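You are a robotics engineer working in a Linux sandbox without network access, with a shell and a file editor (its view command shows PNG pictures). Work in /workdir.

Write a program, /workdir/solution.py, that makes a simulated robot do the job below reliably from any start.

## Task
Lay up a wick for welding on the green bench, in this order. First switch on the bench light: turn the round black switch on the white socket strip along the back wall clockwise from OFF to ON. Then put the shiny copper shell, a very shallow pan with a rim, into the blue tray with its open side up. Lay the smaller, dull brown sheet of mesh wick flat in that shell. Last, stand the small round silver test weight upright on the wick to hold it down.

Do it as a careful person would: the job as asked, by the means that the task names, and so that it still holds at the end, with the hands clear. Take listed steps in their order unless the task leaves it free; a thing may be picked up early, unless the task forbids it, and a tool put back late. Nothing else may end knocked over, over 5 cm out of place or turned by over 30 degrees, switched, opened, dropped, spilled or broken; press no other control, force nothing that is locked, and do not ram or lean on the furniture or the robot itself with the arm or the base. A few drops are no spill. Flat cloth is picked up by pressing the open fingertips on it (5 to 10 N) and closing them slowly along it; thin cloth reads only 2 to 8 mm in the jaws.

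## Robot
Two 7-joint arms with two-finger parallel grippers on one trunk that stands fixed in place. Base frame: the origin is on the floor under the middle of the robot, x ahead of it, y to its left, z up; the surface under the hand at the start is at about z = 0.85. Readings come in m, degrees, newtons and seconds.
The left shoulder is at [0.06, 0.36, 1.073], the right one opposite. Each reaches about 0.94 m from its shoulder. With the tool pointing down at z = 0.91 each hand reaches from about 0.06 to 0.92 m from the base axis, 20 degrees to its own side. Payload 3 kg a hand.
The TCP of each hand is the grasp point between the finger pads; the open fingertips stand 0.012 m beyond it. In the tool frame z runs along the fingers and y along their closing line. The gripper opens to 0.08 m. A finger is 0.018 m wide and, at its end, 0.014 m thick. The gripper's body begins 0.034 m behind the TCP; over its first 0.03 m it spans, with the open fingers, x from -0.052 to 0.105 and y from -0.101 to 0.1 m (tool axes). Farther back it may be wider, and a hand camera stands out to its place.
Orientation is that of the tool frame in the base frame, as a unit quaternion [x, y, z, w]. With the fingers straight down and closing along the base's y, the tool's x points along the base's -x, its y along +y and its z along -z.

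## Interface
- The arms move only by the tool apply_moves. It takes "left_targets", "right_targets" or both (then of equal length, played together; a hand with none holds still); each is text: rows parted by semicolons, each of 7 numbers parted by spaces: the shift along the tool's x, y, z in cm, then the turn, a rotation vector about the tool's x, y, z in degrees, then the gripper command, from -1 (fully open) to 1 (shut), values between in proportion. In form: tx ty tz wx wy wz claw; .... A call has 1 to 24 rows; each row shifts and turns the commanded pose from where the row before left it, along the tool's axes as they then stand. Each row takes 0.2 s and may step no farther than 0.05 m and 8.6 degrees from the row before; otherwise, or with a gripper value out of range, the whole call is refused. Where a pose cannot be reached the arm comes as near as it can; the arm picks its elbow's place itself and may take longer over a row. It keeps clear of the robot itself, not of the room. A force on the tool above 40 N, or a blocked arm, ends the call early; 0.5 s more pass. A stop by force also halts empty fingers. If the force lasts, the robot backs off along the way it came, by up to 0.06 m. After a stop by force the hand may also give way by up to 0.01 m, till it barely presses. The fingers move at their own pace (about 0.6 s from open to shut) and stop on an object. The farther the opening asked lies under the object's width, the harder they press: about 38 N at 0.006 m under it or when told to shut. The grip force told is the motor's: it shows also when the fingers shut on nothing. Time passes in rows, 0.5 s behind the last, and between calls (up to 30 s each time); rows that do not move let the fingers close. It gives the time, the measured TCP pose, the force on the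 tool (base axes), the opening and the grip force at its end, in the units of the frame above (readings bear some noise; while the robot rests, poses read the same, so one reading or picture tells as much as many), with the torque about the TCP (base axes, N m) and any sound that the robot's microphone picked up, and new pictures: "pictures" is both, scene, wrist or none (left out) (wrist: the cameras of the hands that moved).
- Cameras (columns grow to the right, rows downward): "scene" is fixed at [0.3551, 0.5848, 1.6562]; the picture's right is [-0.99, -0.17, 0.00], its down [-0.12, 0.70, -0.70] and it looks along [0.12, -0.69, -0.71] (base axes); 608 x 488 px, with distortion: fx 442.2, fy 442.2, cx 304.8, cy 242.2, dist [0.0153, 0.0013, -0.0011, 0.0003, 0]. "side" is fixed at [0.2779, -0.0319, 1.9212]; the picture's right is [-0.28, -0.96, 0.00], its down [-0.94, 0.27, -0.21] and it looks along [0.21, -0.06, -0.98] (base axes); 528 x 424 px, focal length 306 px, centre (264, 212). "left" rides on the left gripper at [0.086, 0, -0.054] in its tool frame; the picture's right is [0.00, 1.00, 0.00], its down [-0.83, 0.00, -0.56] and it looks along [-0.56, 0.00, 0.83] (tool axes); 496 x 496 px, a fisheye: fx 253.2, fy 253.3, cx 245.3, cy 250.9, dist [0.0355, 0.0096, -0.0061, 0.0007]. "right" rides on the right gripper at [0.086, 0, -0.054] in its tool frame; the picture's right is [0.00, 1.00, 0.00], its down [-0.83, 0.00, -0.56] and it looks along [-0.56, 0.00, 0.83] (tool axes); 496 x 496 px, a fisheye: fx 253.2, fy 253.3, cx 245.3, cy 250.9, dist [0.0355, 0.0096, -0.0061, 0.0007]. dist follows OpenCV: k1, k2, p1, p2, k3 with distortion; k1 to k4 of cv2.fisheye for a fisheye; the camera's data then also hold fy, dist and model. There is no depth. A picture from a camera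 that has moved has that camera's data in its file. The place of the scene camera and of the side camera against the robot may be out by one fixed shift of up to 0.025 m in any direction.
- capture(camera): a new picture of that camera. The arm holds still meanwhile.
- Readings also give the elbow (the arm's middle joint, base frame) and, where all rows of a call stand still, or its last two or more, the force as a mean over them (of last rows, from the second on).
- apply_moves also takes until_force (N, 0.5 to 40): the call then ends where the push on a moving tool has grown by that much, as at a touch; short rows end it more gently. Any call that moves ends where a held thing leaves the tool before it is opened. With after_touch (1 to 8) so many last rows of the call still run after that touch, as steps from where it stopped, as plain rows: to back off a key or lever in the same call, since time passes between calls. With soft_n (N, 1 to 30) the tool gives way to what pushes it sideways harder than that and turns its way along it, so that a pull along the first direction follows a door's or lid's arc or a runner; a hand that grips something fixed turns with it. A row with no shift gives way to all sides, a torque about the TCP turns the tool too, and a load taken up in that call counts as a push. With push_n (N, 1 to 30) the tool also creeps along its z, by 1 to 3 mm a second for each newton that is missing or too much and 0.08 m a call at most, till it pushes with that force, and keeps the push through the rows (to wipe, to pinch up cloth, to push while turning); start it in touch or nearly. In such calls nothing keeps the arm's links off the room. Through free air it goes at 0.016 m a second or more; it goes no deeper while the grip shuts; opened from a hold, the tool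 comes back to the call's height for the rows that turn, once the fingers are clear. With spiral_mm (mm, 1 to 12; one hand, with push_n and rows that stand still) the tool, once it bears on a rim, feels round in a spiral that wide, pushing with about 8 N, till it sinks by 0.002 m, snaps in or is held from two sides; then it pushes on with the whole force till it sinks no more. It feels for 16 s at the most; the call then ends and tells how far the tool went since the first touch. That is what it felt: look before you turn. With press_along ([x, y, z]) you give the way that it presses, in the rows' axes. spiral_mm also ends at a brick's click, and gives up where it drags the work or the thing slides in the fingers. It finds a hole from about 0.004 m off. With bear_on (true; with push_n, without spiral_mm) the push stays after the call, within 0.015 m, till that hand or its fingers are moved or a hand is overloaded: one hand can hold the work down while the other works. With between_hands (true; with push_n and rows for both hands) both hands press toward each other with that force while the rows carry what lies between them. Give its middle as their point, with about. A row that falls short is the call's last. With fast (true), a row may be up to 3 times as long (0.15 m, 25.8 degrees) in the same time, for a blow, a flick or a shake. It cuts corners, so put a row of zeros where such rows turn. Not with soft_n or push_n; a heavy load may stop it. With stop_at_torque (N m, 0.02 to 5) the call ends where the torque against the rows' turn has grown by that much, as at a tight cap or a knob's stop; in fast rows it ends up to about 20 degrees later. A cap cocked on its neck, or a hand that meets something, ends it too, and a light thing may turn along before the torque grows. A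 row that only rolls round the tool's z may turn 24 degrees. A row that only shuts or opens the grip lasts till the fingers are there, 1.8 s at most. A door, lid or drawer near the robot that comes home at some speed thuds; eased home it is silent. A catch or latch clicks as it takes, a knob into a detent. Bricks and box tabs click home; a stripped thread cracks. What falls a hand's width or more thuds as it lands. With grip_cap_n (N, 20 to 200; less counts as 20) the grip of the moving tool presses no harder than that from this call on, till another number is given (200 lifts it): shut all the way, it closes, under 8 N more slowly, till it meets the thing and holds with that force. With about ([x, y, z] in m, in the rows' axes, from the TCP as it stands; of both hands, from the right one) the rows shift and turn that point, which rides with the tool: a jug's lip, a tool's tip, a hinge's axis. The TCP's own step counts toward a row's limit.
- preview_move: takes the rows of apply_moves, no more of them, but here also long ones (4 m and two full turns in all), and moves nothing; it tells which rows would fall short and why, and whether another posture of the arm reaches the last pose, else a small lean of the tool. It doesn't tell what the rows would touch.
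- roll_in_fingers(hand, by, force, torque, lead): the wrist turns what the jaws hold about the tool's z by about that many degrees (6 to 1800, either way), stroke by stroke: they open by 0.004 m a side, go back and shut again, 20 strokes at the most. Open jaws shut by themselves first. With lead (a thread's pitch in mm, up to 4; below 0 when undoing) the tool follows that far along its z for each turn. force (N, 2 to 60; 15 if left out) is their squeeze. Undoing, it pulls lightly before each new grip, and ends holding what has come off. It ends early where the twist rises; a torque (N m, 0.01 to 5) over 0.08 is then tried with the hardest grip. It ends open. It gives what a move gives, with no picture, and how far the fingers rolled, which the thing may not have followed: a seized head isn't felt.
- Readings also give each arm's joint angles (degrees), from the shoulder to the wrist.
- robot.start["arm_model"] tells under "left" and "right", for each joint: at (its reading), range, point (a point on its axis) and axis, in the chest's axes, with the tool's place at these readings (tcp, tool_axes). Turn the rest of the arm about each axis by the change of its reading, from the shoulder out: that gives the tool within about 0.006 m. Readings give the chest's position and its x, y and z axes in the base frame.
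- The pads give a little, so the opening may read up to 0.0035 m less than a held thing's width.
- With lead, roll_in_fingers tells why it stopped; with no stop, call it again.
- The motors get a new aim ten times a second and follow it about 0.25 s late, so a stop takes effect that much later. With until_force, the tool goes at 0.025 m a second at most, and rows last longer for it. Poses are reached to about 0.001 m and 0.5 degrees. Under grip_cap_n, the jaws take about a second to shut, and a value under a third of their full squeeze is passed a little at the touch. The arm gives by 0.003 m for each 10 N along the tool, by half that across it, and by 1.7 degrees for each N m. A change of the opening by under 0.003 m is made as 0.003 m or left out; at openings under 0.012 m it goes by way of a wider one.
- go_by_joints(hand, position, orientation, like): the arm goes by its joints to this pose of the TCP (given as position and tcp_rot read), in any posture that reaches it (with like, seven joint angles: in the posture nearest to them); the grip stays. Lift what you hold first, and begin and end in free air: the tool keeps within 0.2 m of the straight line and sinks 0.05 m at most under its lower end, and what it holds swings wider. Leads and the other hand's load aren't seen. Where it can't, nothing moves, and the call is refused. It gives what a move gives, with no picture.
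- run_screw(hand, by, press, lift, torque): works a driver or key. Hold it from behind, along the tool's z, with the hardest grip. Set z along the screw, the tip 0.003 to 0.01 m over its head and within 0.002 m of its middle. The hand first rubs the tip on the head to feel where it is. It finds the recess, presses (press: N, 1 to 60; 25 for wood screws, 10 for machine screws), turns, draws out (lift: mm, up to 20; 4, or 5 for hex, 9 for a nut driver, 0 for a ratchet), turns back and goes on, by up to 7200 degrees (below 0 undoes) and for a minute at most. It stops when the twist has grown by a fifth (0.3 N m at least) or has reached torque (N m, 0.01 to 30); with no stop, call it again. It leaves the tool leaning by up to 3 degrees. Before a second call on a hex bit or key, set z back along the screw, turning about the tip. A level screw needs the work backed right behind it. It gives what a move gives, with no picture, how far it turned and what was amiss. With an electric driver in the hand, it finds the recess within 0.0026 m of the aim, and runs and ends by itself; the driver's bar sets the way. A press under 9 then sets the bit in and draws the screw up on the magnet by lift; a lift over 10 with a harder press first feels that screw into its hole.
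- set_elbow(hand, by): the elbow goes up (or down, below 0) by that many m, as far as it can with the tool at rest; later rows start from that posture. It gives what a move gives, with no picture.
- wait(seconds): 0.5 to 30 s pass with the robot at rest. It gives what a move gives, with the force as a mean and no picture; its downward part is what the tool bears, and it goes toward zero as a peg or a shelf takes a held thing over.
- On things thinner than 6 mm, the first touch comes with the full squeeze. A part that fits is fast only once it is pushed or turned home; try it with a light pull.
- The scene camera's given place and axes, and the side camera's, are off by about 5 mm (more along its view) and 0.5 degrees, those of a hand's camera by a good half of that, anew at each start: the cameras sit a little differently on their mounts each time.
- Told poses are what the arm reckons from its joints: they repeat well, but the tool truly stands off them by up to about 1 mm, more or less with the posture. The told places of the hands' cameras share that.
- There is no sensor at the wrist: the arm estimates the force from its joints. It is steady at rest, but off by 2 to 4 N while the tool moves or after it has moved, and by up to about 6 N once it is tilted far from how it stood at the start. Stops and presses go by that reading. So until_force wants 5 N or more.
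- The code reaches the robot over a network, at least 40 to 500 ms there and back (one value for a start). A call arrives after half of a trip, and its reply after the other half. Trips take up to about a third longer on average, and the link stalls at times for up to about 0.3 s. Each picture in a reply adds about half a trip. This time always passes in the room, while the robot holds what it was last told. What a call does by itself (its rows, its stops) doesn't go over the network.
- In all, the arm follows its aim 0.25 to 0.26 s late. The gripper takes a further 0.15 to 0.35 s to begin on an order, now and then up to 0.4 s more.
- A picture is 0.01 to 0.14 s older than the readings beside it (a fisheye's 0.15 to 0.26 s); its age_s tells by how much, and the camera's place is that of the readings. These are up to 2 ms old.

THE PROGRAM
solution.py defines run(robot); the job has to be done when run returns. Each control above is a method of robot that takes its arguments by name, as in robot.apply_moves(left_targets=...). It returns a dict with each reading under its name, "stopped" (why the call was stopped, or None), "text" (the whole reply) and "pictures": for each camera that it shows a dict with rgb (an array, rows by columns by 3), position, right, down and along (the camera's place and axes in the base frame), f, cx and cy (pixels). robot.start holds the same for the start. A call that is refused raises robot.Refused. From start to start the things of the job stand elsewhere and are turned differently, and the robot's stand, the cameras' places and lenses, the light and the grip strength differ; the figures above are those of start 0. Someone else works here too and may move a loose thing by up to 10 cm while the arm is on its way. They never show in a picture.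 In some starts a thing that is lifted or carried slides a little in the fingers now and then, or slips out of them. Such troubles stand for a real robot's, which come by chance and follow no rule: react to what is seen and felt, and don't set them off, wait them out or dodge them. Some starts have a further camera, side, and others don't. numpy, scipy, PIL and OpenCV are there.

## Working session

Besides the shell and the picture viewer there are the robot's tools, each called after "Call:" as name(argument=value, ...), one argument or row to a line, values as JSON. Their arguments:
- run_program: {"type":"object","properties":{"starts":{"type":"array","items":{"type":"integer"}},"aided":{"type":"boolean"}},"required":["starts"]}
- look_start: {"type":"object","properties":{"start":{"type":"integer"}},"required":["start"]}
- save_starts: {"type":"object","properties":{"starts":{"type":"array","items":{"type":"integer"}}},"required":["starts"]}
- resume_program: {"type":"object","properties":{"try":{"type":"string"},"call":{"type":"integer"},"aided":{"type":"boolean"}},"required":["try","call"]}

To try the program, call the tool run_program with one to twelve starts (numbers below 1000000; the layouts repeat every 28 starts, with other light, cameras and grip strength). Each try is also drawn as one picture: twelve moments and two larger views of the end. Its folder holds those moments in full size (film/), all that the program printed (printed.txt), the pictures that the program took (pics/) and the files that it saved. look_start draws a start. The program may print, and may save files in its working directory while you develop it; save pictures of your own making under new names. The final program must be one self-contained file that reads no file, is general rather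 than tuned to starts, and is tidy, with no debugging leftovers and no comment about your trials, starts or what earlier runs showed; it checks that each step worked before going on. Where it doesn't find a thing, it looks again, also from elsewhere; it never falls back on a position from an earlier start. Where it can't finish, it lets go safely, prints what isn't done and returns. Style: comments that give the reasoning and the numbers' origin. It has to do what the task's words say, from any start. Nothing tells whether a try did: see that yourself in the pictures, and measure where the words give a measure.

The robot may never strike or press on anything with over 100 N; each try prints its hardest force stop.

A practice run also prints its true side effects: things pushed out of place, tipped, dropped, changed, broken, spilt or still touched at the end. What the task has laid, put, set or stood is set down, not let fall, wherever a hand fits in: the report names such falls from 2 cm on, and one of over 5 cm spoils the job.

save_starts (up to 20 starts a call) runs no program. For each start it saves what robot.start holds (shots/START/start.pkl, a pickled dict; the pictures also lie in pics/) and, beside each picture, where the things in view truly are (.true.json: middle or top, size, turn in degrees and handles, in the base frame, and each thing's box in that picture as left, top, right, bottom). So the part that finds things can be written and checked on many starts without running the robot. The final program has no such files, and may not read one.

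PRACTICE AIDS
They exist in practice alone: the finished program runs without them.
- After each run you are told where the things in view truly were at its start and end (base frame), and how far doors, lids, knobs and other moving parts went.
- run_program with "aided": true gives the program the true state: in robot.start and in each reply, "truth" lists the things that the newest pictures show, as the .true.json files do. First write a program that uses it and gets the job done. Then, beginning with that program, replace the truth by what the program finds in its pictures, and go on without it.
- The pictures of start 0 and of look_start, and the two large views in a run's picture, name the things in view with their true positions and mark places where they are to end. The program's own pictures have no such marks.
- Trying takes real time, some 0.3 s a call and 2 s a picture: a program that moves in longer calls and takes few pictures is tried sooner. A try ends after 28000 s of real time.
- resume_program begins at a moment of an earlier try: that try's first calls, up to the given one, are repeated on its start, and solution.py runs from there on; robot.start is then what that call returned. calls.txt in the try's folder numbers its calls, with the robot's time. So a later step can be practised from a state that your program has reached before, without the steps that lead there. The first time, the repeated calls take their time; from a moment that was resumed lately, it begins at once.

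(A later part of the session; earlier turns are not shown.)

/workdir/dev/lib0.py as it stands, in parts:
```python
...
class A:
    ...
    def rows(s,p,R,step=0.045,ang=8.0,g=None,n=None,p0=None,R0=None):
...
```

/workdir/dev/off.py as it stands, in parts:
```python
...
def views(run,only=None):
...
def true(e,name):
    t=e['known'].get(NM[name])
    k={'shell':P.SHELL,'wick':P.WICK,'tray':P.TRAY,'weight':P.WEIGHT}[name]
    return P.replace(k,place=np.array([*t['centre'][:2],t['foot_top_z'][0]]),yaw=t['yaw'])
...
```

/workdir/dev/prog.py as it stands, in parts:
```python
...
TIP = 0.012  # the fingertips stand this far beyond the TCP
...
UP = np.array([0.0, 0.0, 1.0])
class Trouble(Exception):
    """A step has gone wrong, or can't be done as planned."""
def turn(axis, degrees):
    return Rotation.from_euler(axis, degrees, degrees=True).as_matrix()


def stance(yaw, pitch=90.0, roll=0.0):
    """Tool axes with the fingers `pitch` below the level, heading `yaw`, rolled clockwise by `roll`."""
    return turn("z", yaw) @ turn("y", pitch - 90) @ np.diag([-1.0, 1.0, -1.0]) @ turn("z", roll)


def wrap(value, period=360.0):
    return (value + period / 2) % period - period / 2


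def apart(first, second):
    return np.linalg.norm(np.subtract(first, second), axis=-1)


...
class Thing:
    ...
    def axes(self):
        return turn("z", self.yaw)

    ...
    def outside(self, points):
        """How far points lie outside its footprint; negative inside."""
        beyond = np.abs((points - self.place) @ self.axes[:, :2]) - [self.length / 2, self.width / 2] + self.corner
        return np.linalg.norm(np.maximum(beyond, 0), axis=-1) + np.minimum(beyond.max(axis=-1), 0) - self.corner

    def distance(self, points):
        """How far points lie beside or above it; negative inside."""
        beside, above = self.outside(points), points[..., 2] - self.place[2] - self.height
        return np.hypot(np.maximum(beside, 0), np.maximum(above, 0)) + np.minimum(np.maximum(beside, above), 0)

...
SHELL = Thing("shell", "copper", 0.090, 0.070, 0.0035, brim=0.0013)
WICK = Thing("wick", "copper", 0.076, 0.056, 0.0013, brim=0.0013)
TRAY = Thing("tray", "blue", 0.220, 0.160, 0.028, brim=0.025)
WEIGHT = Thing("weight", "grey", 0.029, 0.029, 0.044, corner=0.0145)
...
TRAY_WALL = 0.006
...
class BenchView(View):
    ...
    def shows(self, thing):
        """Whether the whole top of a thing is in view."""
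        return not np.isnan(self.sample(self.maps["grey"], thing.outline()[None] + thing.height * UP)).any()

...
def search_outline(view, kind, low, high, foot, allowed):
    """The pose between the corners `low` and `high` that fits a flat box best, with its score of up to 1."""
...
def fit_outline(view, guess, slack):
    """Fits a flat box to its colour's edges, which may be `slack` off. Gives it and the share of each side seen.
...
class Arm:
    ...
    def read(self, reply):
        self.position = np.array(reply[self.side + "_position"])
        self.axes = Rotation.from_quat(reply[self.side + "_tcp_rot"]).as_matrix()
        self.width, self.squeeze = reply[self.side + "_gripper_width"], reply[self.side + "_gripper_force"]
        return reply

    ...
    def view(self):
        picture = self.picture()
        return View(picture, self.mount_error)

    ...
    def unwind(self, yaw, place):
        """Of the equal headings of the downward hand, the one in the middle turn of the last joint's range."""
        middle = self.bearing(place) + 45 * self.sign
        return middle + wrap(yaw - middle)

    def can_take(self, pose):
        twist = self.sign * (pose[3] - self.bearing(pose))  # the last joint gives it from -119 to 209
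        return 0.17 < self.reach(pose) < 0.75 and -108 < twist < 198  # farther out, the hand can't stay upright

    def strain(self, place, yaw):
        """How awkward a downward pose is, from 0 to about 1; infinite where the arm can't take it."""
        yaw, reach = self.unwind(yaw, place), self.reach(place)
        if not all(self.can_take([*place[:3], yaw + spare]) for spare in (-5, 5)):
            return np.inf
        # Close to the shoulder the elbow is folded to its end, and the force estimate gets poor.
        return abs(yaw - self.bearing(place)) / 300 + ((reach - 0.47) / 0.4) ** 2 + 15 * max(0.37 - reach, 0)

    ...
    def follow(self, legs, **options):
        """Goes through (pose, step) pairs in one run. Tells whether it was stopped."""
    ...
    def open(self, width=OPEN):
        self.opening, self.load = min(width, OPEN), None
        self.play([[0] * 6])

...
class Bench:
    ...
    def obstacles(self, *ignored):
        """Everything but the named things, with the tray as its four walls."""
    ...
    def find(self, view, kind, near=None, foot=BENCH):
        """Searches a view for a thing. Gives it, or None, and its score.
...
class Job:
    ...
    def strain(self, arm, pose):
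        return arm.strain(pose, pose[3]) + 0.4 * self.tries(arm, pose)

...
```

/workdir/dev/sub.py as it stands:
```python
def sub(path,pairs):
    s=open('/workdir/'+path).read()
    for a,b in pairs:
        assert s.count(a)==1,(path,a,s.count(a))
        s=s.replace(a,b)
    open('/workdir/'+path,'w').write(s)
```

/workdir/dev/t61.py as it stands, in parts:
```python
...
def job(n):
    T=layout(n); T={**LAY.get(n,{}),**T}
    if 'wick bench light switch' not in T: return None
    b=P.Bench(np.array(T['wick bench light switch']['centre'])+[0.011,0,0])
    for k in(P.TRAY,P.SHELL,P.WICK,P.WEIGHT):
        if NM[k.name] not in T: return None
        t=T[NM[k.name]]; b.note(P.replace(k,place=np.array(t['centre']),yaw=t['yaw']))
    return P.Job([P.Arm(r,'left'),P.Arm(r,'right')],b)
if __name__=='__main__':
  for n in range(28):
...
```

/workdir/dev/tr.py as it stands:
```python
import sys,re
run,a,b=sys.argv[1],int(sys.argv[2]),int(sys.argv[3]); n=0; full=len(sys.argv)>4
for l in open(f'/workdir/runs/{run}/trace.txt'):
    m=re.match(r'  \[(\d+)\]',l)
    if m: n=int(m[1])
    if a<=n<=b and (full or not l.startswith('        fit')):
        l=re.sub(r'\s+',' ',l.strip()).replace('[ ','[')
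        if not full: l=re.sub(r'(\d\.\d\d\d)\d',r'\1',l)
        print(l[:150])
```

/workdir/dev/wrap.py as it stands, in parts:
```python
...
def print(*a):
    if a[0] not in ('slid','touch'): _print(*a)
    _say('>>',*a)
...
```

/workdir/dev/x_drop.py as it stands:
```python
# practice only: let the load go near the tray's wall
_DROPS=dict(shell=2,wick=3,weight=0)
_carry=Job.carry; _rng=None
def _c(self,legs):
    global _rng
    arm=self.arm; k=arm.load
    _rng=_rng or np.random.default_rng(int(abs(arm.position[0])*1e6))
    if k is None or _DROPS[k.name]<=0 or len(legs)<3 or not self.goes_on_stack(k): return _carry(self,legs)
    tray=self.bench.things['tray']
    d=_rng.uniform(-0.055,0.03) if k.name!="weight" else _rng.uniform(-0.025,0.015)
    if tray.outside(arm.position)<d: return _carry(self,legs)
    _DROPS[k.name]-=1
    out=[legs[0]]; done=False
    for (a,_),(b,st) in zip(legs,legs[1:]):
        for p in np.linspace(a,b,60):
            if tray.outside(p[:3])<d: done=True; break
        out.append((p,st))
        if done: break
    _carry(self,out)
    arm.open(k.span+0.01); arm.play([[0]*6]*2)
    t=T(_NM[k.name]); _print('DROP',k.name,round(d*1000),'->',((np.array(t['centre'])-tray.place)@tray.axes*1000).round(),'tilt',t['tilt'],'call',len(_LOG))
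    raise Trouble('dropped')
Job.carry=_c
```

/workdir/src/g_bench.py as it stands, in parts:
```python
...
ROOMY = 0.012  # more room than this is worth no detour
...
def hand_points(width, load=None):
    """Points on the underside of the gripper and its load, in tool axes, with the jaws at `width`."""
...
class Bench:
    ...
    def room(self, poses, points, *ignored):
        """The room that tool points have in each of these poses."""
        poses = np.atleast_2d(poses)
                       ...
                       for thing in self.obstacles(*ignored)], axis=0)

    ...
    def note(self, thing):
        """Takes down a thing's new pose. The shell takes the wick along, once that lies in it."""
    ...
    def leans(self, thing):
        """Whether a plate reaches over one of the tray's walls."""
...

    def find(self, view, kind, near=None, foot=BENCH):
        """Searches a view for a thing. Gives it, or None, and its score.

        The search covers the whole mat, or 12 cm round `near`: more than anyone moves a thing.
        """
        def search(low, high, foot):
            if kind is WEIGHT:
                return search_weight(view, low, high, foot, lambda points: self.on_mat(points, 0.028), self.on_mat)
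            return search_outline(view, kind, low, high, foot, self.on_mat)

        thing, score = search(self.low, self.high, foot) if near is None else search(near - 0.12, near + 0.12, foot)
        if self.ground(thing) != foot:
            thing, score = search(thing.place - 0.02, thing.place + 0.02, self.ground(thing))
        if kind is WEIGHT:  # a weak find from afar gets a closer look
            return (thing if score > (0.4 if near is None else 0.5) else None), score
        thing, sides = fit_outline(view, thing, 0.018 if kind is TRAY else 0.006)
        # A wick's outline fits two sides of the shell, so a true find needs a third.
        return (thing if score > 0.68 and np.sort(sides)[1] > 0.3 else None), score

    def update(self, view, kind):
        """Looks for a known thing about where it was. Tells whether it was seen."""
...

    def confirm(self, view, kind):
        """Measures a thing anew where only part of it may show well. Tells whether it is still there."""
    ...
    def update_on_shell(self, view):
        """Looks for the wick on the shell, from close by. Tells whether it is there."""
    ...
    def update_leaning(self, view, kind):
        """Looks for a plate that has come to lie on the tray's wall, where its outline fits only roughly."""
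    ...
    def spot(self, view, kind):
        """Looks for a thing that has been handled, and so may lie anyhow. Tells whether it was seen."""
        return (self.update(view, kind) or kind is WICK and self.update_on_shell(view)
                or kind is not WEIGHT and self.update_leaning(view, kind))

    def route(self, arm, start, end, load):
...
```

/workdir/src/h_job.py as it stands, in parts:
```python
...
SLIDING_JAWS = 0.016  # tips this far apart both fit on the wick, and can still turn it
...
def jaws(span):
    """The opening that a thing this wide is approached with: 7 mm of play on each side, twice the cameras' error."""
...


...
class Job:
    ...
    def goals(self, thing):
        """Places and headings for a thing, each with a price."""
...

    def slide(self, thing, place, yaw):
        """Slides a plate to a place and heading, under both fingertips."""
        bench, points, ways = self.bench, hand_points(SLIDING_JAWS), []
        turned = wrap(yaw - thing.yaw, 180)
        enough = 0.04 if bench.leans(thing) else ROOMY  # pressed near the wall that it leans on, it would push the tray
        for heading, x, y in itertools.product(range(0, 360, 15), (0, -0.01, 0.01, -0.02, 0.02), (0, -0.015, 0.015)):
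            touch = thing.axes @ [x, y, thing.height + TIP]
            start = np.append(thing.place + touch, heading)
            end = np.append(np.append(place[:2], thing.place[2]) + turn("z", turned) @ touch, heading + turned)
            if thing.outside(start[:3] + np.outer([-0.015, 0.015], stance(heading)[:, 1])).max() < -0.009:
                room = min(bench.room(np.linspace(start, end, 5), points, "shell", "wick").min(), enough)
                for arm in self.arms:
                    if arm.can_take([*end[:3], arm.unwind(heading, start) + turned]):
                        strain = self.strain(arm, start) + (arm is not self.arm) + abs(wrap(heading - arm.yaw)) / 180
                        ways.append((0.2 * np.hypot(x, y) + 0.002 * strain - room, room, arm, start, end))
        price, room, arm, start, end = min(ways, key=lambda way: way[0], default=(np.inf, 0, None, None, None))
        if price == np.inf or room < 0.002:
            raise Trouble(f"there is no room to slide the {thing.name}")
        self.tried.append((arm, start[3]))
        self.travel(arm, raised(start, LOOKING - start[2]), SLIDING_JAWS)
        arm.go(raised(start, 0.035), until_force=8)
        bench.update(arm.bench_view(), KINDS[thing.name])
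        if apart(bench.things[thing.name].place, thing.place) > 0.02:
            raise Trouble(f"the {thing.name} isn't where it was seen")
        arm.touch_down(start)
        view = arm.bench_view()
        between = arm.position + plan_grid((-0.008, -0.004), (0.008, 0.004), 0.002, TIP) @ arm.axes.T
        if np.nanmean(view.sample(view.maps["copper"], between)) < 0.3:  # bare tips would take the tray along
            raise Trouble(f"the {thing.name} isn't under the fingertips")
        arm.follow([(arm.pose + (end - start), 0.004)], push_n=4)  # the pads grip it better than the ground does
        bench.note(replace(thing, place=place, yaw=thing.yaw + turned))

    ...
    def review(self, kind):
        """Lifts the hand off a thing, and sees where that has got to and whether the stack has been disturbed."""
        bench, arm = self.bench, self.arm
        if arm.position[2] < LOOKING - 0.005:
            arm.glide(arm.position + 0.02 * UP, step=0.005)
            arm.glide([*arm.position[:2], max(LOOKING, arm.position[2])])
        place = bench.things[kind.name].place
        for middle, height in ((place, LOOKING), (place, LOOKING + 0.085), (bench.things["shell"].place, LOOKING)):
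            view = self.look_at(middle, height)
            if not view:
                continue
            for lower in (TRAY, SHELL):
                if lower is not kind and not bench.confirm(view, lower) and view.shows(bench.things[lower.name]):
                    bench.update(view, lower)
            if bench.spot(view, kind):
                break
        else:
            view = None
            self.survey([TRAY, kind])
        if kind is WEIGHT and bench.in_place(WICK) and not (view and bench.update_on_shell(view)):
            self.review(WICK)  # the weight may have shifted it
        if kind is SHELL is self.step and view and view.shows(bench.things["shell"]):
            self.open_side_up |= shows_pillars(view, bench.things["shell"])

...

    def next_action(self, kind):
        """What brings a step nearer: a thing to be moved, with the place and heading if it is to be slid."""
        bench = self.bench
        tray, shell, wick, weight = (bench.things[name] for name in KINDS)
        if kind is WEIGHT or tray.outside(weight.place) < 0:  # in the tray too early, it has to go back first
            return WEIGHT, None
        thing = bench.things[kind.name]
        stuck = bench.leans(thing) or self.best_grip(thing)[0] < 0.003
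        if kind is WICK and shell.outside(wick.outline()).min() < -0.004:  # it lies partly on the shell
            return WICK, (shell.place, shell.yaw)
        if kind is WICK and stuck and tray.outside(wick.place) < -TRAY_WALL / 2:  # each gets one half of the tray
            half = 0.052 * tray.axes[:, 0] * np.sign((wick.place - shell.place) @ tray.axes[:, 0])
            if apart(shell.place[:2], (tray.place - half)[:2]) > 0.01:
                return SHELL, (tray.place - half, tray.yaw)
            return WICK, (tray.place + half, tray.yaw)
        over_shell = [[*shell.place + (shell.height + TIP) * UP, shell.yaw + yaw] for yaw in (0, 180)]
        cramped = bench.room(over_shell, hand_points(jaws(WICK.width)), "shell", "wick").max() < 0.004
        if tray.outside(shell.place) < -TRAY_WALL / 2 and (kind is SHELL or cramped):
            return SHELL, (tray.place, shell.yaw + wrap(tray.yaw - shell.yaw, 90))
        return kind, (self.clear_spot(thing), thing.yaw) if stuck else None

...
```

```bash
cd /workdir; python dev/tr.py 030_start2881 136 262 | cut -c1-135 | sed 's/q\[[^]]*\]//; s/stopped in row/S/' | head -190
```

```text
[136] 226 apply r [0.363 0.147 0.902 ] F[-2 0 -1] w0.066 
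>> With the wick: dropped
[137] 227 apply r [0.364 0.148 0.921] F[0 1 -2] w0.066 
[138] 228 apply r [0.364 0.148 0.934] F[0 1 -1] w0.066 
[139] 229 apply r [0.419 0.166 0.935] F[-1 0 0] w0.079 
[140] 230 apply r [0.420 0.165 0.935] F[-1 0 0] w0.079 
confirm tray True err [-1.2 -1. ] z0.0 y-0.3 tilt0
confirm shell True err [-1.4 -0.7] z0.0 y-0.3 tilt0
find wick 0.56
update_on_shell True [-5.1 60.9 0. ] err [-1.8 0.7] z0.0 y1.7 tilt31
next_action ##### step wick: shell (array([0.432, 0.108, 0.85 ]), np.float64(17.7182297407612))
[141] 234 apply r [0.419 0.165 1.1 ] F[0 1 -1] w0.079 
[142] 234 go_by l [0.310 0.539 1.220] F[1 1 0] w0.079 
[143] 236 go_by r [0.382 0.093 1.119] F[0 0 0] w0.079 
[144] 238 apply r [0.383 0.093 0.935] F[0 2 0] w0.040 
[145] 240 apply r [0.383 0.093 0.904] F[-2 2 0] w0.016 
[146] 241 apply r [0.383 0.093 0.904] F[-2 2 0] w0.016 
find shell 0.67
[147] 245 apply r [0.382 0.093 0.869] F[0 0 0] w0.016  S 15 (right hand): the force on the tool chan
[148] 246 apply r [0.382 0.093 0.869] F[0 0 0] w0.016 
[149] 249 apply r [0.431 0.108 0.869] F[-2 -1 4] w0.016 
[150] 251 apply r [0.431 0.108 0.887] F[0 -2 0] w0.016 
[151] 252 apply r [0.431 0.108 0.934] F[1 0 -1] w0.016 
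[152] 254 apply r [0.462 0.160 0.934] F[-1 1 0] w0.079 
[153] 254 apply r [0.462 0.160 0.934] F[-1 1 0] w0.079 
confirm tray True err [-0.5 -0.5] z0.0 y-0.1 tilt0
find shell 0.86 [0.430 0.107 0.854 ] 17.4 err [-0.2 -1.1] z0.0 y-0.6 tilt0
[154] 256 apply r [0.390 0.201 0.934] F[0 0 0] w0.079 
[155] 257 apply r [0.389 0.202 0.934] F[0 1 -1] w0.079 
confirm tray True err [-0.1 -1.2] z0.0 y-0.2 tilt0
confirm shell True err [-1.5 -1.9] z0.0 y-0.2 tilt0
find wick 0.73 [0.358 0.152 0.854 ] 21.6 err [-4.9 3. ] z0.0 y3.6 tilt31
next_action ##### step wick: wick (array([0.334, 0.076, 0.85 ]), np.float64(17.84107825649245))
[156] 259 apply r [0.389 0.201 1.100] F[0 0 1] w0.079 
[157] 260 go_by l [0.310 0.539 1.220] F[0 1 1] w0.079 
[158] 262 go_by r [0.363 0.138 1.119] F[-1 0 -1] w0.079 
[159] 264 apply r [0.364 0.138 0.934] F[0 2 0] w0.040 
[160] 265 apply r [0.363 0.137 0.903] F[1 0 0] w0.016 
[161] 266 apply r [0.363 0.137 0.903] F[1 0 1] w0.016 
find wick 0.53
[162] 269 apply r [0.363 0.138 0.880] F[1 0 1] w0.016  S 8 (right hand): the force on the tool cha
[163] 270 apply r [0.364 0.137 0.880] F[0 0 1] w0.016  S 3 (right hand): the force on the tool cha
[164] 271 apply r [0.364 0.137 0.880] F[0 0 1] w0.016 
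[165] 275 apply r [0.339 0.063 0.866] F[1 4 5] w0.016 
[166] 277 apply r [0.338 0.062 0.883] F[-1 1 -1] w0.016 
[167] 278 apply r [0.338 0.062 0.935 ] F[-1 0 0] w0.016 
[168] 279 apply r [0.322 0.135 0.934] F[0 1 0] w0.079 
[169] 280 apply r [0.322 0.135 0.934] F[0 0 -1] w0.079 
confirm tray False err [10.9 26.8] z0.0 y-3.2 tilt0
confirm shell False err [9.5 25.1] z0.0 y-4.2 tilt0
find shell 0.84 [0.419 0.078 0.854 ] 22.5 err [-0.5 -3.3] z0.0 y0.5 tilt0
find wick 0.55
update_on_shell True [-51.5 64.5 0. ] err [-1.7 0.6] z0.0 y1.5 tilt29
next_action ##### step wick: shell (array([0.433, 0.108, 0.85 ]), np.float64(17.84107825649245))
[170] 284 apply r [0.42 0.079 0.934] F[0 0 2] w0.050 
[171] 286 apply r [0.419 0.079 0.904] F[0 1 1] w0.016 
[172] 286 apply r [0.419 0.079 0.905 ] F[0 2 0] w0.016 
find shell 0.72 [0.419 0.08 0.854 ] 21.6 err [-0.4 -2. ] z0.0 y-0.4 tilt0
[173] 291 apply r [0.419 0.078 0.869] F[-1 -1 0] w0.016  S 19 (right hand): the force on the tool 
[174] 292 apply r [0.419 0.078 0.869] F[-1 -1 0] w0.016 
[175] 294 apply r [0.433 0.108 0.869] F[0 -2 4] w0.016 
[176] 296 apply r [0.433 0.108 0.888] F[0 0 0] w0.016 
[177] 297 apply r [0.433 0.107 0.934] F[0 -2 0] w0.016 
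[178] 299 apply r [0.438 0.169 0.934] F[-1 0 0] w0.079 
[179] 300 apply r [0.438 0.169 0.934] F[0 0 -1] w0.079 
confirm tray False err [5.9 15.8] z0.0 y-3.2 tilt0
find shell 0.88 [0.430 0.104 0.854 ] 19.4 err [-1.3 -2.1] z0.0 y-0.6 tilt0
[180] 301 apply r [0.352 0.177 0.934] F[1 0 0] w0.079 
[181] 302 apply r [0.352 0.177 0.935] F[0 1 0] w0.079 
confirm tray False err [5.9 15.8] z0.0 y-3.2 tilt0
confirm shell True err [-1.6 -2.4] z0.0 y-0.2 tilt0
find wick 0.53
update_on_shell True [-62. 69. 0.] err [-5.2 9.6] z0.0 y-1.2 tilt38
next_action ##### step wick: wick (array([0.334, 0.076, 0.85 ]), np.float64(17.84107825649245))
[182] 305 apply r [0.353 0.134 0.935] F[0 0 0] w0.055 
[183] 307 apply r [0.353 0.134 0.902] F[-1 0 1] w0.016 
[184] 308 apply r [0.353 0.134 0.902] F[-1 0 1] w0.016 
find wick 0.53
[185] 310 apply r [0.354 0.133 0.883] F[-1 -2 1] w0.016  S 8 (right hand): the force on the tool p
[186] 311 apply r [0.354 0.134 0.883] F[-1 -1 1] w0.016  S 3 (right hand): the force on the tool c
[187] 312 apply r [0.354 0.135 0.884 ] F[-2 0 1] w0.016 
[188] 316 apply r [0.34 0.063 0.866 ] F[0 1 4] w0.016 
[189] 318 apply r [0.339 0.062 0.883] F[-2 2 -1] w0.016 
[190] 319 apply r [0.339 0.063 0.935] F[0 0 1] w0.016 
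[191] 320 apply r [0.321 0.134 0.935] F[0 0 0] w0.079 
[192] 321 apply r [0.320 0.135 0.934] F[0 0 0] w0.079 
confirm tray False err [12.9 35.8] z0.0 y-7.2 tilt0
confirm shell False err [8.4 15.6] z0.0 y-6.2 tilt0
find shell 0.86 [0.421 0.086 0.854 ] 26.2 err [-0.2 -2.3] z0.0 y0.2 tilt0
find wick 0.58
update_on_shell True [-57. 74.5 0. ] err [-6.2 12.4] z0.0 y0.2 tilt35
next_action ##### step wick: shell (array([0.433, 0.108, 0.85 ]), np.float64(17.84107825649245))
[193] 324 apply r [0.422 0.087 0.936 ] F[2 1 0] w0.054 
[194] 326 apply r [0.422 0.085 0.904] F[0 0 0] w0.015 
[195] 327 apply r [0.421 0.086 0.904] F[0 2 0] w0.015 
find shell 0.59
[196] 331 apply r [0.421 0.086 0.869] F[0 0 2] w0.015  S 16 (right hand): the force on the tool cha
[197] 332 apply r [0.421 0.086 0.869] F[0 0 1] w0.015 
[198] 334 apply r [0.433 0.108 0.869] F[0 -2 6] w0.015 
[199] 335 apply r [0.433 0.108 0.887] F[0 0 0] w0.015 
[200] 336 apply r [0.433 0.108 0.935] F[0 1 -1] w0.015 
[201] 338 apply r [0.426 0.168 0.934] F[0 -1 1] w0.079 
[202] 339 apply r [0.426 0.168 0.935 ] F[0 -1 1] w0.079 
confirm tray False err [7.9 23.8] z0.0 y-6.2 tilt0
find shell 0.86 [0.427 0.100 0.854 ] 23.7 err [-0.7 -1.9] z0.0 y-0.3 tilt0
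[203] 341 apply r [0.331 0.188 0.934] F[1 0 0] w0.079 
[204] 342 apply r [0.331 0.188 0.934] F[1 0 0] w0.079 
confirm tray False err [7.9 23.8] z0.0 y-6.2 tilt0
confirm shell True err [-1.5 -2.7] z0.0 y-0.7 tilt0
find wick 0.72 [0.344 0.133 0.854 ] 28.8 err [-6.3 3.4] z0.0 y4.8 tilt37
next_action ##### step wick: shell (array([0.433, 0.108, 0.85 ]), np.float64(17.84107825649245))
[205] 344 apply r [0.426 0.098 0.934] F[1 0 -1] w0.044 
[206] 346 apply r [0.426 0.099 0.904] F[0 0 0] w0.016 
[207] 346 apply r [0.426 0.099 0.904] F[0 0 0] w0.016 
find shell 0.65
[208] 351 apply r [0.426 0.099 0.869] F[-2 -1 2] w0.016  S 18 (right hand): the force on the tool 
[209] 352 apply r [0.426 0.099 0.869] F[-2 -1 2] w0.016 
[210] 353 apply r [0.433 0.108 0.869] F[0 -2 5] w0.016 
[211] 354 apply r [0.433 0.108 0.888] F[2 -1 0] w0.016 
[212] 355 apply r [0.433 0.109 0.934] F[0 1 -1] w0.016 
[213] 357 apply r [0.438 0.168 0.934] F[0 0 0] w0.079 
[214] 358 apply r [0.438 0.168 0.934] F[0 0 0] w0.079 
confirm tray False err [3.9 15.8] z0.0 y-6.2 tilt0
find shell 0.84 [0.431 0.107 0.854 ] 23.1 err [-1.2 -1.8] z0.0 y-0.9 tilt0
[215] 360 apply r [0.350 0.193 0.934] F[0 0 0] w0.079 
[216] 360 apply r [0.350 0.193 0.934] F[0 -1 0] w0.079 
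confirm tray False err [3.9 15.8] z0.0 y-6.2 tilt0
confirm shell True err [-2.4 -2.6] z0.0 y-0.7 tilt0
find wick 0.73 [0.349 0.141 0.854 ] 27.5 err [-5.2 3.7] z0.0 y3.5 tilt37
next_action ##### step wick: wick (array([0.334, 0.076, 0.85 ]), np.float64(17.84107825649245))
[217] 362 apply r [0.365 0.133 0.934] F[0 2 1] w0.049 
[218] 364 apply r [0.365 0.133 0.902] F[0 0 0] w0.015 
[219] 365 apply r [0.365 0.133 0.902] F[0 0 0] w0.015 
find wick 0.53
[220] 367 apply r [0.365 0.132 0.883] F[0 -2 0] w0.015  S 7 (right hand): the force on the tool ch
[221] 369 apply r [0.365 0.133 0.882] F[2 1 3] w0.015  S 4 (right hand): the force on the tool cha
[222] 370 apply r [0.365 0.133 0.883 ] F[0 -1 4] w0.015  S 1 (right hand): the force on the tool p
[223] 374 apply r [0.349 0.067 0.866] F[1 4 6] w0.016 
[224] 375 apply r [0.348 0.066 0.884 ] F[1 0 -1] w0.015 
[225] 376 apply r [0.348 0.066 0.934] F[0 0 -2] w0.015 
[226] 378 apply r [0.328 0.136 0.934] F[1 2 2] w0.079 
[227] 379 apply r [0.328 0.136 0.934] F[1 2 2] w0.079 
confirm tray False err [5.9 20.8] z0.0 y-6.2 tilt0
confirm shell True err [0.2 -2.4] z0.0 y-0.6 tilt0
find wick 0.66
update_on_shell True [-52.4 76.4 0. ] err [-5. 15.5] z0.0 y-1.6 tilt36
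next_action ##### step wick: wick (array([0.334, 0.076, 0.85 ]), np.float64(17.84107825649245))
[228] 382 apply r [0.357 0.136 0.934] F[0 -2 0] w0.055 
[229] 384 apply r [0.356 0.134 0.902] F[-2 1 0] w0.016 
[230] 385 apply r [0.356 0.134 0.902] F[-2 1 0] w0.016 
find wick 0.53
[231] 387 apply r [0.356 0.136 0.889] F[-1 0 3] w0.016  S 6 (right hand): the force on the tool ch
[232] 388 apply r [0.356 0.135 0.89 ] F[0 -1 2] w0.016  S 3 (right hand): the force on the tool ch
[233] 389 apply r [0.356 0.135 0.89 ] F[0 0 1] w0.016 
[234] 393 apply r [0.338 0.062 0.879] F[0 0 0] w0.016 
[235] 395 apply r [0.338 0.062 0.899] F[0 0 0] w0.016 
[236] 396 apply r [0.338 0.062 0.935] F[0 -1 -1] w0.016 
[237] 397 apply r [0.322 0.136 0.935 ] F[-2 2 0] w0.079 
[238] 398 apply r [0.323 0.135 0.934] F[-2 2 0] w0.079 
confirm tray False err [8.9 51.8] z0.0 y-13.2 tilt0
confirm shell False err [6.2 27.6] z0.0 y-8.6 tilt0
find shell 0.76 [0.423 0.071 0.854 ] 32.9 err [-0.9 -3. ] z0.0 y-0.1 tilt0
find wick 0.74 [0.361 0.068 0.854 ] 37.1 err [-1.1 -1. ] z0.0 y0.1 tilt4
next_action ##### step shell: shell (array([0.383, 0.092, 0.85 ]), np.float64(17.84107825649245))
[239] 400 apply r [0.423 0.070 0.935] F[-1 0 1] w0.049 
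[240] 402 apply r [0.422 0.071 0.905] F[1 0 1] w0.015 
[241] 403 apply r [0.422 0.071 0.905] F[1 0 0] w0.015 
find shell 0.55
[242] 407 apply r [0.423 0.071 0.870] F[-1 1 0] w0.015  S 18 (right hand): the force on the tool c
[243] 408 apply r [0.423 0.071 0.870] F[-1 1 1] w0.015 
[244] 411 apply r [0.384 0.093 0.870] F[1 0 5] w0.015 
[245] 413 apply r [0.383 0.092 0.889] F[0 1 0] w0.015 
[246] 414 apply r [0.383 0.092 0.935] F[0 1 0] w0.015 
[247] 415 apply r [0.383 0.152 0.934] F[0 1 0] w0.079 
[248] 416 apply r [0.383 0.152 0.934] F[0 0 0] w0.079 
confirm tray False err [25.9 38.8] z0.0 y-12.2 tilt0
find shell 0.83 [0.407 0.084 0.854 ] 31.4 err [-0.7 -2.5] z0.0 y-0.6 tilt0
next_action ##### step wick: wick (array([0.407, 0.084, 0.854 ]), np.float64(31.39590444418406))
[249] 418 apply r [0.362 0.067 0.934] F[1 -1 1] w0.055 
[250] 420 apply r [0.361 0.068 0.902] F[0 0 1] w0.016 
[251] 420 apply r [0.361 0.068 0.902] F[0 0 1] w0.016 
find wick 0.67
[252] 424 apply r [0.362 0.068 0.870] F[0 0 2] w0.016  S 13 (right hand): the force on the tool ch
[253] 425 apply r [0.362 0.068 0.870] F[-1 0 2] w0.016  S 5 (right hand): the force on the tool ch
[254] 426 apply r [0.362 0.068 0.870] F[0 0 2] w0.016 
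[255] 430 apply r [0.407 0.084 0.870] F[-2 -1 5] w0.016 
[256] 431 apply r [0.407 0.084 0.889] F[0 0 1] w0.016 
[257] 432 apply r [0.406 0.084 0.934] F[0 0 -1] w0.016 
[258] 434 apply r [0.414 0.144 0.935] F[2 1 0] w0.079 
[259] 435 apply r [0.414 0.144 0.935] F[2 1 0] w0.079 
```

```bash
cd /workdir/dev; cat > t71.py <<'E'
from t61 import *
j=job(25); b=j.bench; t0=b.things['tray']
for e,a,v in views('030_start2881',[169,179,181,192,202,204,214,216,227,238,248,259]):
    t,s=b.find(v,P.TRAY,t0.place); tt=true(e,'tray')
    g,sc=P.search_outline(v,P.TRAY,t0.place-.12,t0.place+.12,P.BENCH,b.on_mat); g2,sides=P.fit_outline(v,g,0.018)
    print(e['i'],t is not None,round(s,2),sides,((g2.place-tt.place)*1000).round(1),round(P.wrap(g2.yaw-tt.yaw,180),1))
E
python t71.py; cat x_lean.py | head -40
```

```text
def run(robot):
    global _VERB
    _VERB=False
    arms=[Arm(robot,'left'),Arm(robot,'right')]
    arms[1].park(); arm=arms[0]; first=True
    for r,b in ((0.42,-20),(0.42,-55),(0.48,-15),(0.48,-45),(0.48,-62),(0.55,-15),(0.55,-45),(0.55,-66),(0.62,-15),(0.62,-55),(0.68,-10),(0.68,-62)):
        p=arm.shoulder+r*turn('z',b)[:,0]; p[2]=0.875; out=[]
        for tw in range(-75,160,15):
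            yaw=b-tw
            try: arm.hover(p,yaw)
            except Trouble: out.append('H'); continue
            rows=straight(arm.position,arm.axes,p,stance(yaw),0.1)+straight(p,stance(yaw),p,stance(yaw,68),0.1)+straight(p,stance(yaw,68),p,stance(yaw,138),0.1)
            lines=[" ".join(f"{v:.4f}" for v in (*np.multiply(q[:3],100),*q[3:],-1)) for q in rows]
            rep=robot._r.preview_move(left_targets='; '.join(lines))
            ok='short' not in rep['text'] or 'no row' in rep['text'].lower()
            if first: _print(rep['text'][:300]); first=False
            _say(r,b,tw,rep['text'][:200].replace('\n',' '))Traceback (most recent call last):
  File "/workdir/dev/t71.py", line 3, in <module>
    for e,a,v in views('030_start2881',[169,179,181,192,202,204,214,216,227,238,248,259]):
                 ~~~~~^^^^^^^^^^^^^^^^^^^^^^^^^^^^^^^^^^^^^^^^^^^^^^^^^^^^^^^^^^^^^^^^^^^
  File "/workdir/dev/off.py", line 14, in views
    for side,e,p in pics(run):
                    ~~~~^^^^^
  File "/workdir/dev/log.py", line 4, in pics
    L=pickle.load(open(run+'/log.pkl','rb')); out=[]
                  ~~~~^^^^^^^^^^^^^^^^^^^^^
FileNotFoundError: [Errno 2] No such file or directory: '030_start2881/log.pkl'
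```

```bash
cd /workdir/dev; sed -i "s#'030_start2881'#'../runs/030_start2881'#" t71.py; python t71.py
```

```text
169 False 0.38 [0.55 0.6  0.65 0.  ] [-0.2 -2.4  0. ] -0.2
179 False 0.4 [1.  0.  0.5 0. ] [-0.8 -1.   0. ] -0.3
181 False 0.34 [0.65 0.25 0.6  0.  ] [-0.5 -1.5  0. ] -0.2
192 False 0.34 [0.6  0.6  0.65 0.  ] [-0.7 -1.5  0. ] 0.1
202 False 0.39 [1.  0.  0.5 0. ] [-1.1 -0.7  0. ] 0.1
204 False 0.29 [0.5  0.2  0.65 0.  ] [-0.6 -1.6  0. ] 0.1
214 False 0.39 [1.   0.   0.5  0.15] [-0.7 -1.3  0. ] -0.4
216 False 0.32 [0.6  0.05 0.65 0.  ] [-0.4 -1.9  0. ] -0.4
227 False 0.38 [0.65 0.65 0.65 0.  ] [-0.4 -1.9  0. ] -0.1
238 False 0.45 [0.6 0.4 1.  0. ] [-1. -2.  0.] -0.8
248 False 0.56 [1.   0.   0.95 0.  ] [-0.8 -0.8  0. ] -0.3
259 False 0.53 [1.  0.  0.8 0.3] [-1.2 -0.6  0. ] -0.4
```

```bash
cd /workdir; cp -r src src_v5; cat dev/sub.py; cat > /tmp/e.py <<'E'
import sys; sys.path.insert(0,'dev')
from sub import sub
sub('src/g_bench.py',[('''        # A wick's outline fits two sides of the shell, so a true find needs a third.
        return (thing if score > 0.68 and np.sort(sides)[1] > 0.3 else None), score
''','''        # A wick's outline fits two sides of the shell, so a true find needs a third. From close by, only part of
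        # the tray shows; two sides at a corner will do for it, if it is turned much as before.
        seen = score > 0.68 and np.sort(sides)[1] > 0.3
        if kind is TRAY and near is not None and min(sides[:2].max(), sides[2:].max()) > 0.4:
            seen |= abs(wrap(thing.yaw - self.things["tray"].yaw, 180)) < 20
        return (thing if seen else None), score
''')])
E
python /tmp/e.py; sh dev/build.sh src/z_dbg.py; cd dev; cat > t72.py <<'E'
from t61 import *
import sys
rng=np.random.default_rng(0); n=acc=0; errs=[]
for run in sys.argv[1:]:
    j=job(int(run.split('start')[1])%28)
    if j is None: continue
    b=j.bench
    for k,(e,a,v) in enumerate(views('../runs/'+run)):
        if k>60: break
        tt=true(e,'tray'); b.things['tray']=P.replace(tt,place=tt.place+[*rng.normal(0,.015,2),0],yaw=tt.yaw+rng.normal(0,4))
        t,s=b.find(v,P.TRAY,b.things['tray'].place); n+=1
        if t:
            er=P.apart(t.place[:2],tt.place[:2])*1000; ey=abs(P.wrap(t.yaw-tt.yaw,180)); errs.append((er,ey,s))
            if er>7 or ey>2.5: print(run,e['i'],round(er,1),round(ey,1),round(s,2),round(tt.outside(a.position),3),a.position[2])
errs=np.array(errs); print(n,len(errs),np.percentile(errs[:,0],[50,90,99,100]),(errs[:,2]<.68).sum())
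E
python t72.py $(cd ../runs; ls -d 028_* 029_* | head -14)
```

```text
def sub(path,pairs):
    s=open('/workdir/'+path).read()
    for a,b in pairs:
        assert s.count(a)==1,(path,a,s.count(a))
        s=s.replace(a,b)
    open('/workdir/'+path,'w').write(s)
333 149 [1.1651 2.9629 4.8413 5.9995] 123
```

```bash
cd /workdir; cat > /tmp/e.py <<'E'
import sys; sys.path.insert(0,'dev')
from sub import sub
sub('src/g_bench.py',[('''        return (self.update(view, kind) or kind is WICK and self.update_on_shell(view)
                or kind is not WEIGHT and self.update_leaning(view, kind))
''','''        if self.update(view, kind):
            return True
        on_shell = kind is WICK and self.update_on_shell(view)
        if kind is WEIGHT or on_shell and not self.leans(self.things["wick"]):
            return on_shell
        return self.update_leaning(view, kind) or on_shell
''')])
sub('src/h_job.py',[('''        bench, points, ways = self.bench, hand_points(SLIDING_JAWS), []
        turned = wrap(yaw - thing.yaw, 180)
        enough = 0.04 if bench.leans(thing) else ROOMY  # pressed near the wall that it leans on, it would push the tray
        for heading, x, y in itertools.product(range(0, 360, 15), (0, -0.01, 0.01, -0.02, 0.02), (0, -0.015, 0.015)):
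            touch = thing.axes @ [x, y, thing.height + TIP]
''','''        bench, points, ways = self.bench, hand_points(SLIDING_JAWS), []
        turned, enough, step = wrap(yaw - thing.yaw, 180), ROOMY, 0.004
        if bench.leans(thing):  # it is only eased off the wall, by its low end, so that the tray stays where it is
            place = thing.place + (place - thing.place) * min(1, 0.04 / apart(place, thing.place))
            turned, enough, step = 0, 0.04, 0.0015
        reach_x, reach_y = thing.length / 2 - 0.0095, thing.width / 2 - 0.0095  # the tips stay on the plate
        for heading, x, y in itertools.product(thing.yaw + np.arange(0, 360, 15), np.linspace(-reach_x, reach_x, 7),
                                               np.linspace(-reach_y, reach_y, 5)):
            touch = thing.axes @ [x, y, thing.height + TIP]
'''),
('''        arm.follow([(arm.pose + (end - start), 0.004)], push_n=4)  # the pads grip it better than the ground does
''','''        # The push builds up in three still rows. The pads then grip the plate better than the ground does.
        arm.follow([(arm.pose, step)] * 3 + [(arm.pose + (end - start), step)], push_n=4)
'''),
('''                if lower is not kind and not bench.confirm(view, lower) and view.shows(bench.things[lower.name]):
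                    bench.update(view, lower)
''','''                lost = lower is not kind and not bench.confirm(view, lower)
                if lost and (lower is TRAY or view.shows(bench.things["shell"])):
                    bench.update(view, lower)
'''),
('''        over_shell = [[*shell.place + (shell.height + TIP) * UP, shell.yaw + yaw] for yaw in (0, 180)]
        cramped = bench.room(over_shell, hand_points(jaws(WICK.width)), "shell", "wick").max() < 0.004
        if tray.outside(shell.place) < -TRAY_WALL / 2 and (kind is SHELL or cramped):
            return SHELL, (tray.place, shell.yaw + wrap(tray.yaw - shell.yaw, 90))
''','''        cramped = self.room_over(shell.place, shell.yaw) < 0.004
        if tray.outside(shell.place) < -TRAY_WALL / 2 and (kind is SHELL or cramped):
            ways = [(price + abs(wrap(yaw - shell.yaw, 180)) / 20000 - self.room_over(place, yaw), (place, yaw))
                    for place, yaw, price in self.goals(shell)]
            return SHELL, min(ways, key=lambda way: way[0])[1]
'''),
('''    def next_action(self, kind):
''','''    def room_over(self, place, yaw):
        """The room that the hand would have for laying the wick, with the shell at this place and heading."""
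        poses = [[*place + (SHELL.height + TIP) * UP, yaw + turned] for turned in (0, 180)]
        return min(self.bench.room(poses, hand_points(jaws(WICK.width)), "shell", "wick").max(), ROOMY)

    def next_action(self, kind):
''')])
E
python /tmp/e.py; sh dev/build.sh src/z_dbg.py; cd dev; cat > t73.py <<'E'
from t61 import *
import copy
class Stop(Exception): pass
def plan_slide(j,thing,place,yaw):
    got={}
    def tr(arm,pose,w): got.update(arm=arm,pose=pose); raise Stop
    j.travel=tr
    try: j.slide(thing,place,yaw)
    except Stop:
        p=got['pose'].copy(); p[2]=thing.place[2]+thing.height+P.TIP
        return j.bench.room(p,P.hand_points(P.SLIDING_JAWS),'shell','wick')[0],((p[:3]-thing.place)@thing.axes)[:2]
if __name__=='__main__':
  rng=np.random.default_rng(1)
  for n,k in((10,P.SHELL),(11,P.SHELL),(21,P.SHELL),(12,P.WICK),(5,P.WICK),(8,P.WICK)):
    out=[]
    for dx in(0,.004,.008,.012):
        j=job(n); b=j.bench; j.step=k
        if k is P.WICK: b.note(P.replace(b.things['shell'],place=b.things['tray'].place,yaw=b.things['tray'].yaw))
        t=b.things[k.name]; b.note(P.replace(t,place=t.place+[dx,0,0])); t0=time.time()
        try:
            kk,goal=j.next_action(k)
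            if goal:
                r,o=plan_slide(j,b.things[kk.name],*goal); out.append(f'{r*1000:.0f} {np.round(o*1000)} {time.time()-t0:.1f}s')
            else: out.append('grip')
        except P.Trouble as e: out.append(str(e))
    print(n,out)
E
python t73.py
```

```text
10 ['there is no room to slide the shell', 'there is no room to slide the shell', 'there is no room to slide the shell', 'there is no room to get at the shell']
11 ['28 [0. 0.] 1.6s', '24 [0. 0.] 1.6s', '20 [0. 0.] 1.5s', '16 [0. 0.] 1.5s']
21 ['14 [12.  0.] 1.1s', '19 [ 12. -13.] 1.1s', '16 [ 12. -13.] 1.1s', '12 [ 12. -13.] 1.0s']
12 ['19 [0. 0.] 0.9s', '19 [0. 0.] 0.9s', '19 [0. 0.] 0.9s', '19 [0. 0.] 0.9s']
5 ['19 [-10.   9.] 0.7s', 'grip', 'grip', 'grip']
8 ['24 [0. 0.] 0.9s', 'grip', 'grip', 'grip']
```

```bash
cd /workdir/dev; cat > t74.py <<'E'
from t61 import *
import itertools
j=job(10); b=j.bench; th=b.things['shell']; pts=P.hand_points(P.SLIDING_JAWS); out=[]
for h,x,y in itertools.product(th.yaw+np.arange(0,360,15),np.linspace(-.0355,.0355,7),np.linspace(-.0255,.0255,5)):
    s=np.append(th.place+th.axes@[x,y,th.height+P.TIP],h)
    ins=th.outside(s[:3]+np.outer([-0.015,0.015],P.stance(h)[:,1])).max()
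    r=b.room(s,pts,'shell','wick')[0]
    cloud=s[:3]+pts@P.stance(h).T
    who=min(b.obstacles('shell','wick'),key=lambda t:t.distance(cloud).min()).name
    out.append((r,ins,P.wrap(h),x,y,who,[round(a.strain(s,h),2) for a in j.arms]))
out.sort(key=lambda o:-o[0])
for o in [o for o in out if o[1]<-0.009][:6]+[o for o in out if -0.009<=o[1]<-0.002][:8]: print(round(o[0]*1000,1),round(o[1]*1000,1),round(o[2]),round(o[3]*1000),round(o[4]*1000),*o[5:])
E
python t74.py; python tr.py 028_start2810 20 36 | cut -c1-130
```

```text
-1.9 -10.7 27 24 -13 power knob [np.float64(0.62), np.float64(0.03)]
-2.7 -9.5 -18 12 -26 power knob [np.float64(0.42), np.float64(0.14)]
-4.7 -18.2 -18 12 -13 power knob [np.float64(0.44), np.float64(0.13)]
-5.5 -11.6 27 12 -13 power knob [np.float64(0.59), np.float64(0.02)]
-6.4 -9.5 -18 0 -26 power knob [np.float64(0.39), np.float64(0.14)]
-8.1 -10.7 27 24 0 power knob [np.float64(0.64), np.float64(0.03)]
6.3 -6.3 -18 24 -26 power knob [np.float64(0.44), np.float64(0.14)]
3.6 -5.6 -3 24 -26 power knob [np.float64(0.49), np.float64(0.09)]
2.0 -2.0 12 12 -26 power knob [np.float64(0.52), np.float64(0.04)]
-0.1 -5.6 -3 12 -26 power knob [np.float64(0.47), np.float64(0.09)]
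-1.7 -6.8 -3 24 0 power knob [np.float64(0.54), np.float64(0.07)]
-2.2 -6.3 -18 24 -13 power knob [np.float64(0.47), np.float64(0.13)]
-2.3 -8.3 12 24 -13 power knob [np.float64(0.57), np.float64(0.03)]
-3.3 -5.6 -33 0 -26 power knob [np.float64(0.34), np.float64(0.19)]
[20] 41 apply l [0.874 0.038 1.101] F[0 -1 -1] w0.025 q[38 78 -94 20 -105 -26 -34]
[21] 43 go_by l [0.841 0.043 1.125] F[0 0 0] w0.025 q[62 67 -81 80 -44 -26 -75]
[22] 48 go_by l [0.853 0.021 1.104] F[0 0 0] w0.025 q[41 44 -30 76 -47 3 71]
[23] 49 apply l [0.853 0.021 1.104] F[1 0 0] w0.025 q[41 44 -30 76 -47 3 71]
[24] 51 apply l [0.853 0.021 1.104] F[1 0 0] w0.079 q[41 44 -30 76 -47 3 71]
[25] 54 go_by l [0.55 0.200 1.250] F[0 -1 -1] w0.079 q[18 -20 2 119 -7 62 22]
[26] 56 go_by l [0.379 0.199 1.119] F[1 0 0] w0.079 q[26 -36 1 146 1 70 26]
[27] 56 apply l [0.379 0.199 1.119] F[1 0 0] w0.079 q[26 -36 1 146 1 70 26]
[28] 59 go_by r [0.38 -0.199 1.119] F[0 2 1] w0.079 q[25 -36 1 146 0 70 26]
[29] 60 apply r [0.380 -0.199 1.12 ] F[0 2 1] w0.079 q[25 -36 1 146 0 70 26]
find tray 0.83 [0.503 0.061 0.85 ] 85.5 err [-0.7 -0.2] z0.0 y0.5 tilt0
find tray 0.75 [0.500 0.061 0.85 ] 85.4 err [-3.7 -0.2] z0.0 y0.4 tilt0
find shell 0.84 [0.498 -0.186 0.85 ] 72.2 err [-1.8 2. ] z0.0 y0.2 tilt0
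find shell 0.94 [0.495 -0.189 0.85 ] 71.4 err [-4.8 -1. ] z0.0 y-0.6 tilt0
find wick 0.97 [0.348 -0.100 0.85 ] 133.2 err [-0.2 0.9] z0.0 y0.2 tilt0
find wick 0.96 [0.346 -0.101 0.85 ] 132.6 err [-3. -0.6] z0.0 y-0.4 tilt0
find weight 0.76 [0.399 0.265 0.85 ] 0.0 err [-2.9 -1. ] z0.0 y66.0 tilt0
find weight 0.47
next_action ##### step shell: shell (array([0.425, -0.189 , 0.85 ]), np.float64(71.3655205587273))
[30] 68 go_by r [0.309 -0.540 1.22 ] F[0 3 0] w0.079 q[-34 -45 -1 136 -1 89 -15]
[31] 71 go_by l [0.475 -0.203 1.119] F[0 1 0] w0.079 q[52 28 2 72 -1 80 39]
[32] 73 apply l [0.474 -0.203 0.934] F[0 0 0] w0.015 q[51 34 3 90 -2 56 40]
[33] 75 apply l [0.475 -0.203 0.901] F[0 0 0] w0.015 q[53 37 1 90 -1 52 39]
[34] 76 apply l [0.475 -0.203 0.901] F[1 0 0] w0.015 q[53 37 1 90 -1 52 39]
find shell 0.74 [0.498 -0.188 0.85 ] 71.7 err [-1.1 -0.5] z0.0 y-0.3 tilt0
[35] 81 apply l [0.474 -0.203 0.865] F[1 1 1] w0.015 q[52 40 2 91 -1 49 39] stopped in row 19 (left hand): the force on the tool c
[36] 82 apply l [0.474 -0.203 0.865] F[0 1 1] w0.015 q[52 40 2 91 -1 49 39]
```

```bash
cd /workdir; cat > /tmp/e.py <<'E'
import sys; sys.path.insert(0,'dev')
from sub import sub
s=open('src/h_job.py').read()
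a=s.index('    def slide(self'); b=s.index('        self.tried.append((arm, start[3]))')
new='''    def best_slide(self, thing, place, turned):
        """The best way to slide a plate, as the arm and its poses at the start and the end."""
        bench, points, ways = self.bench, hand_points(SLIDING_JAWS), []
        # In a tight spot the tips may overhang its edge. A leaning plate is touched low down, far from the wall,
        # but well within its outline, which is known only roughly.
        inset, enough = (0.009, 0.04) if bench.leans(thing) else (0.004, ROOMY)
        x_limit, y_limit = np.array([thing.length, thing.width]) / 2 - inset - 0.0005
        for heading, x, y in itertools.product(thing.yaw + np.arange(0, 360, 15), np.linspace(-x_limit, x_limit, 9),
                                               np.linspace(-y_limit, y_limit, 7)):
            touch = thing.axes @ [x, y, thing.height + TIP]
            start = np.append(thing.place + touch, heading)
            end = np.append(np.append(place[:2], thing.place[2]) + turn("z", turned) @ touch, heading + turned)
            if thing.outside(start[:3] + np.outer([-0.015, 0.015], stance(heading)[:, 1])).max() < -inset:
                room = min(bench.room(np.linspace(start, end, 5), points, "shell", "wick").min(), enough)
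                for arm in self.arms:
                    if room > 0 and arm.can_take([*end[:3], arm.unwind(heading, start) + turned]):
                        strain = self.strain(arm, start) + (arm is not self.arm) + abs(wrap(heading - arm.yaw)) / 180
                        ways.append((0.2 * np.hypot(x, y) + 0.002 * strain - room, arm, start, end))
        price, *way = min(ways, key=lambda way: way[0], default=[np.inf])
        if price == np.inf:
            raise Trouble(f"there is no room to slide the {thing.name}")
        return way

    def slide(self, thing, place, yaw):
        """Slides a plate to a place and heading, under both fingertips."""
        bench, turned, step = self.bench, wrap(yaw - thing.yaw, 180), 0.004
        if bench.leans(thing):  # it is only eased off the wall, slowly enough for the tips to sink with it
            place = thing.place + (place - thing.place) * min(1, 0.04 / apart(place, thing.place))
            turned, step = 0, 0.0015
        arm, start, end = self.best_slide(thing, place, turned)
'''
open('src/h_job.py','w').write(s[:a]+new+s[b:])
E
python /tmp/e.py; sh dev/build.sh src/z_dbg.py; cd dev; python t73.py
```

```text
10 ['7 [ 30. -20.] 1.3s', '3 [ 30. -20.] 1.2s', '0 [ 20. -31.] 1.0s', 'there is no room to get at the shell']
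11 ['28 [0. 0.] 2.1s', '24 [0. 0.] 2.1s', '20 [0. 0.] 2.0s', '16 [0. 0.] 1.8s']
21 ['13 [10. -0.] 1.5s', '17 [ 10. -10.] 1.5s', '13 [ 10. -10.] 1.4s', '15 [ 20. -10.] 1.4s']
12 ['19 [0. 0.] 1.4s', '19 [0. 0.] 1.3s', '19 [0. 0.] 1.3s', '19 [0. 0.] 1.3s']
5 ['10 [-8.  8.] 1.1s', 'grip', 'grip', 'grip']
8 ['24 [0. 0.] 1.3s', 'grip', 'grip', 'grip']
```

```bash
cd /workdir; sed -i 's/^    d=_rng.uniform.*/    d=_rng.uniform(-0.055,0.02) if k.name=="shell" else _rng.uniform(-0.032,0.004)/; s/^_DROPS=.*/_DROPS=dict(shell=1,wick=2,weight=0)/' dev/x_drop.py; sh dev/build.sh "src/z_dbg.py dev/x_drop.py"
```

```text
(no output)
```

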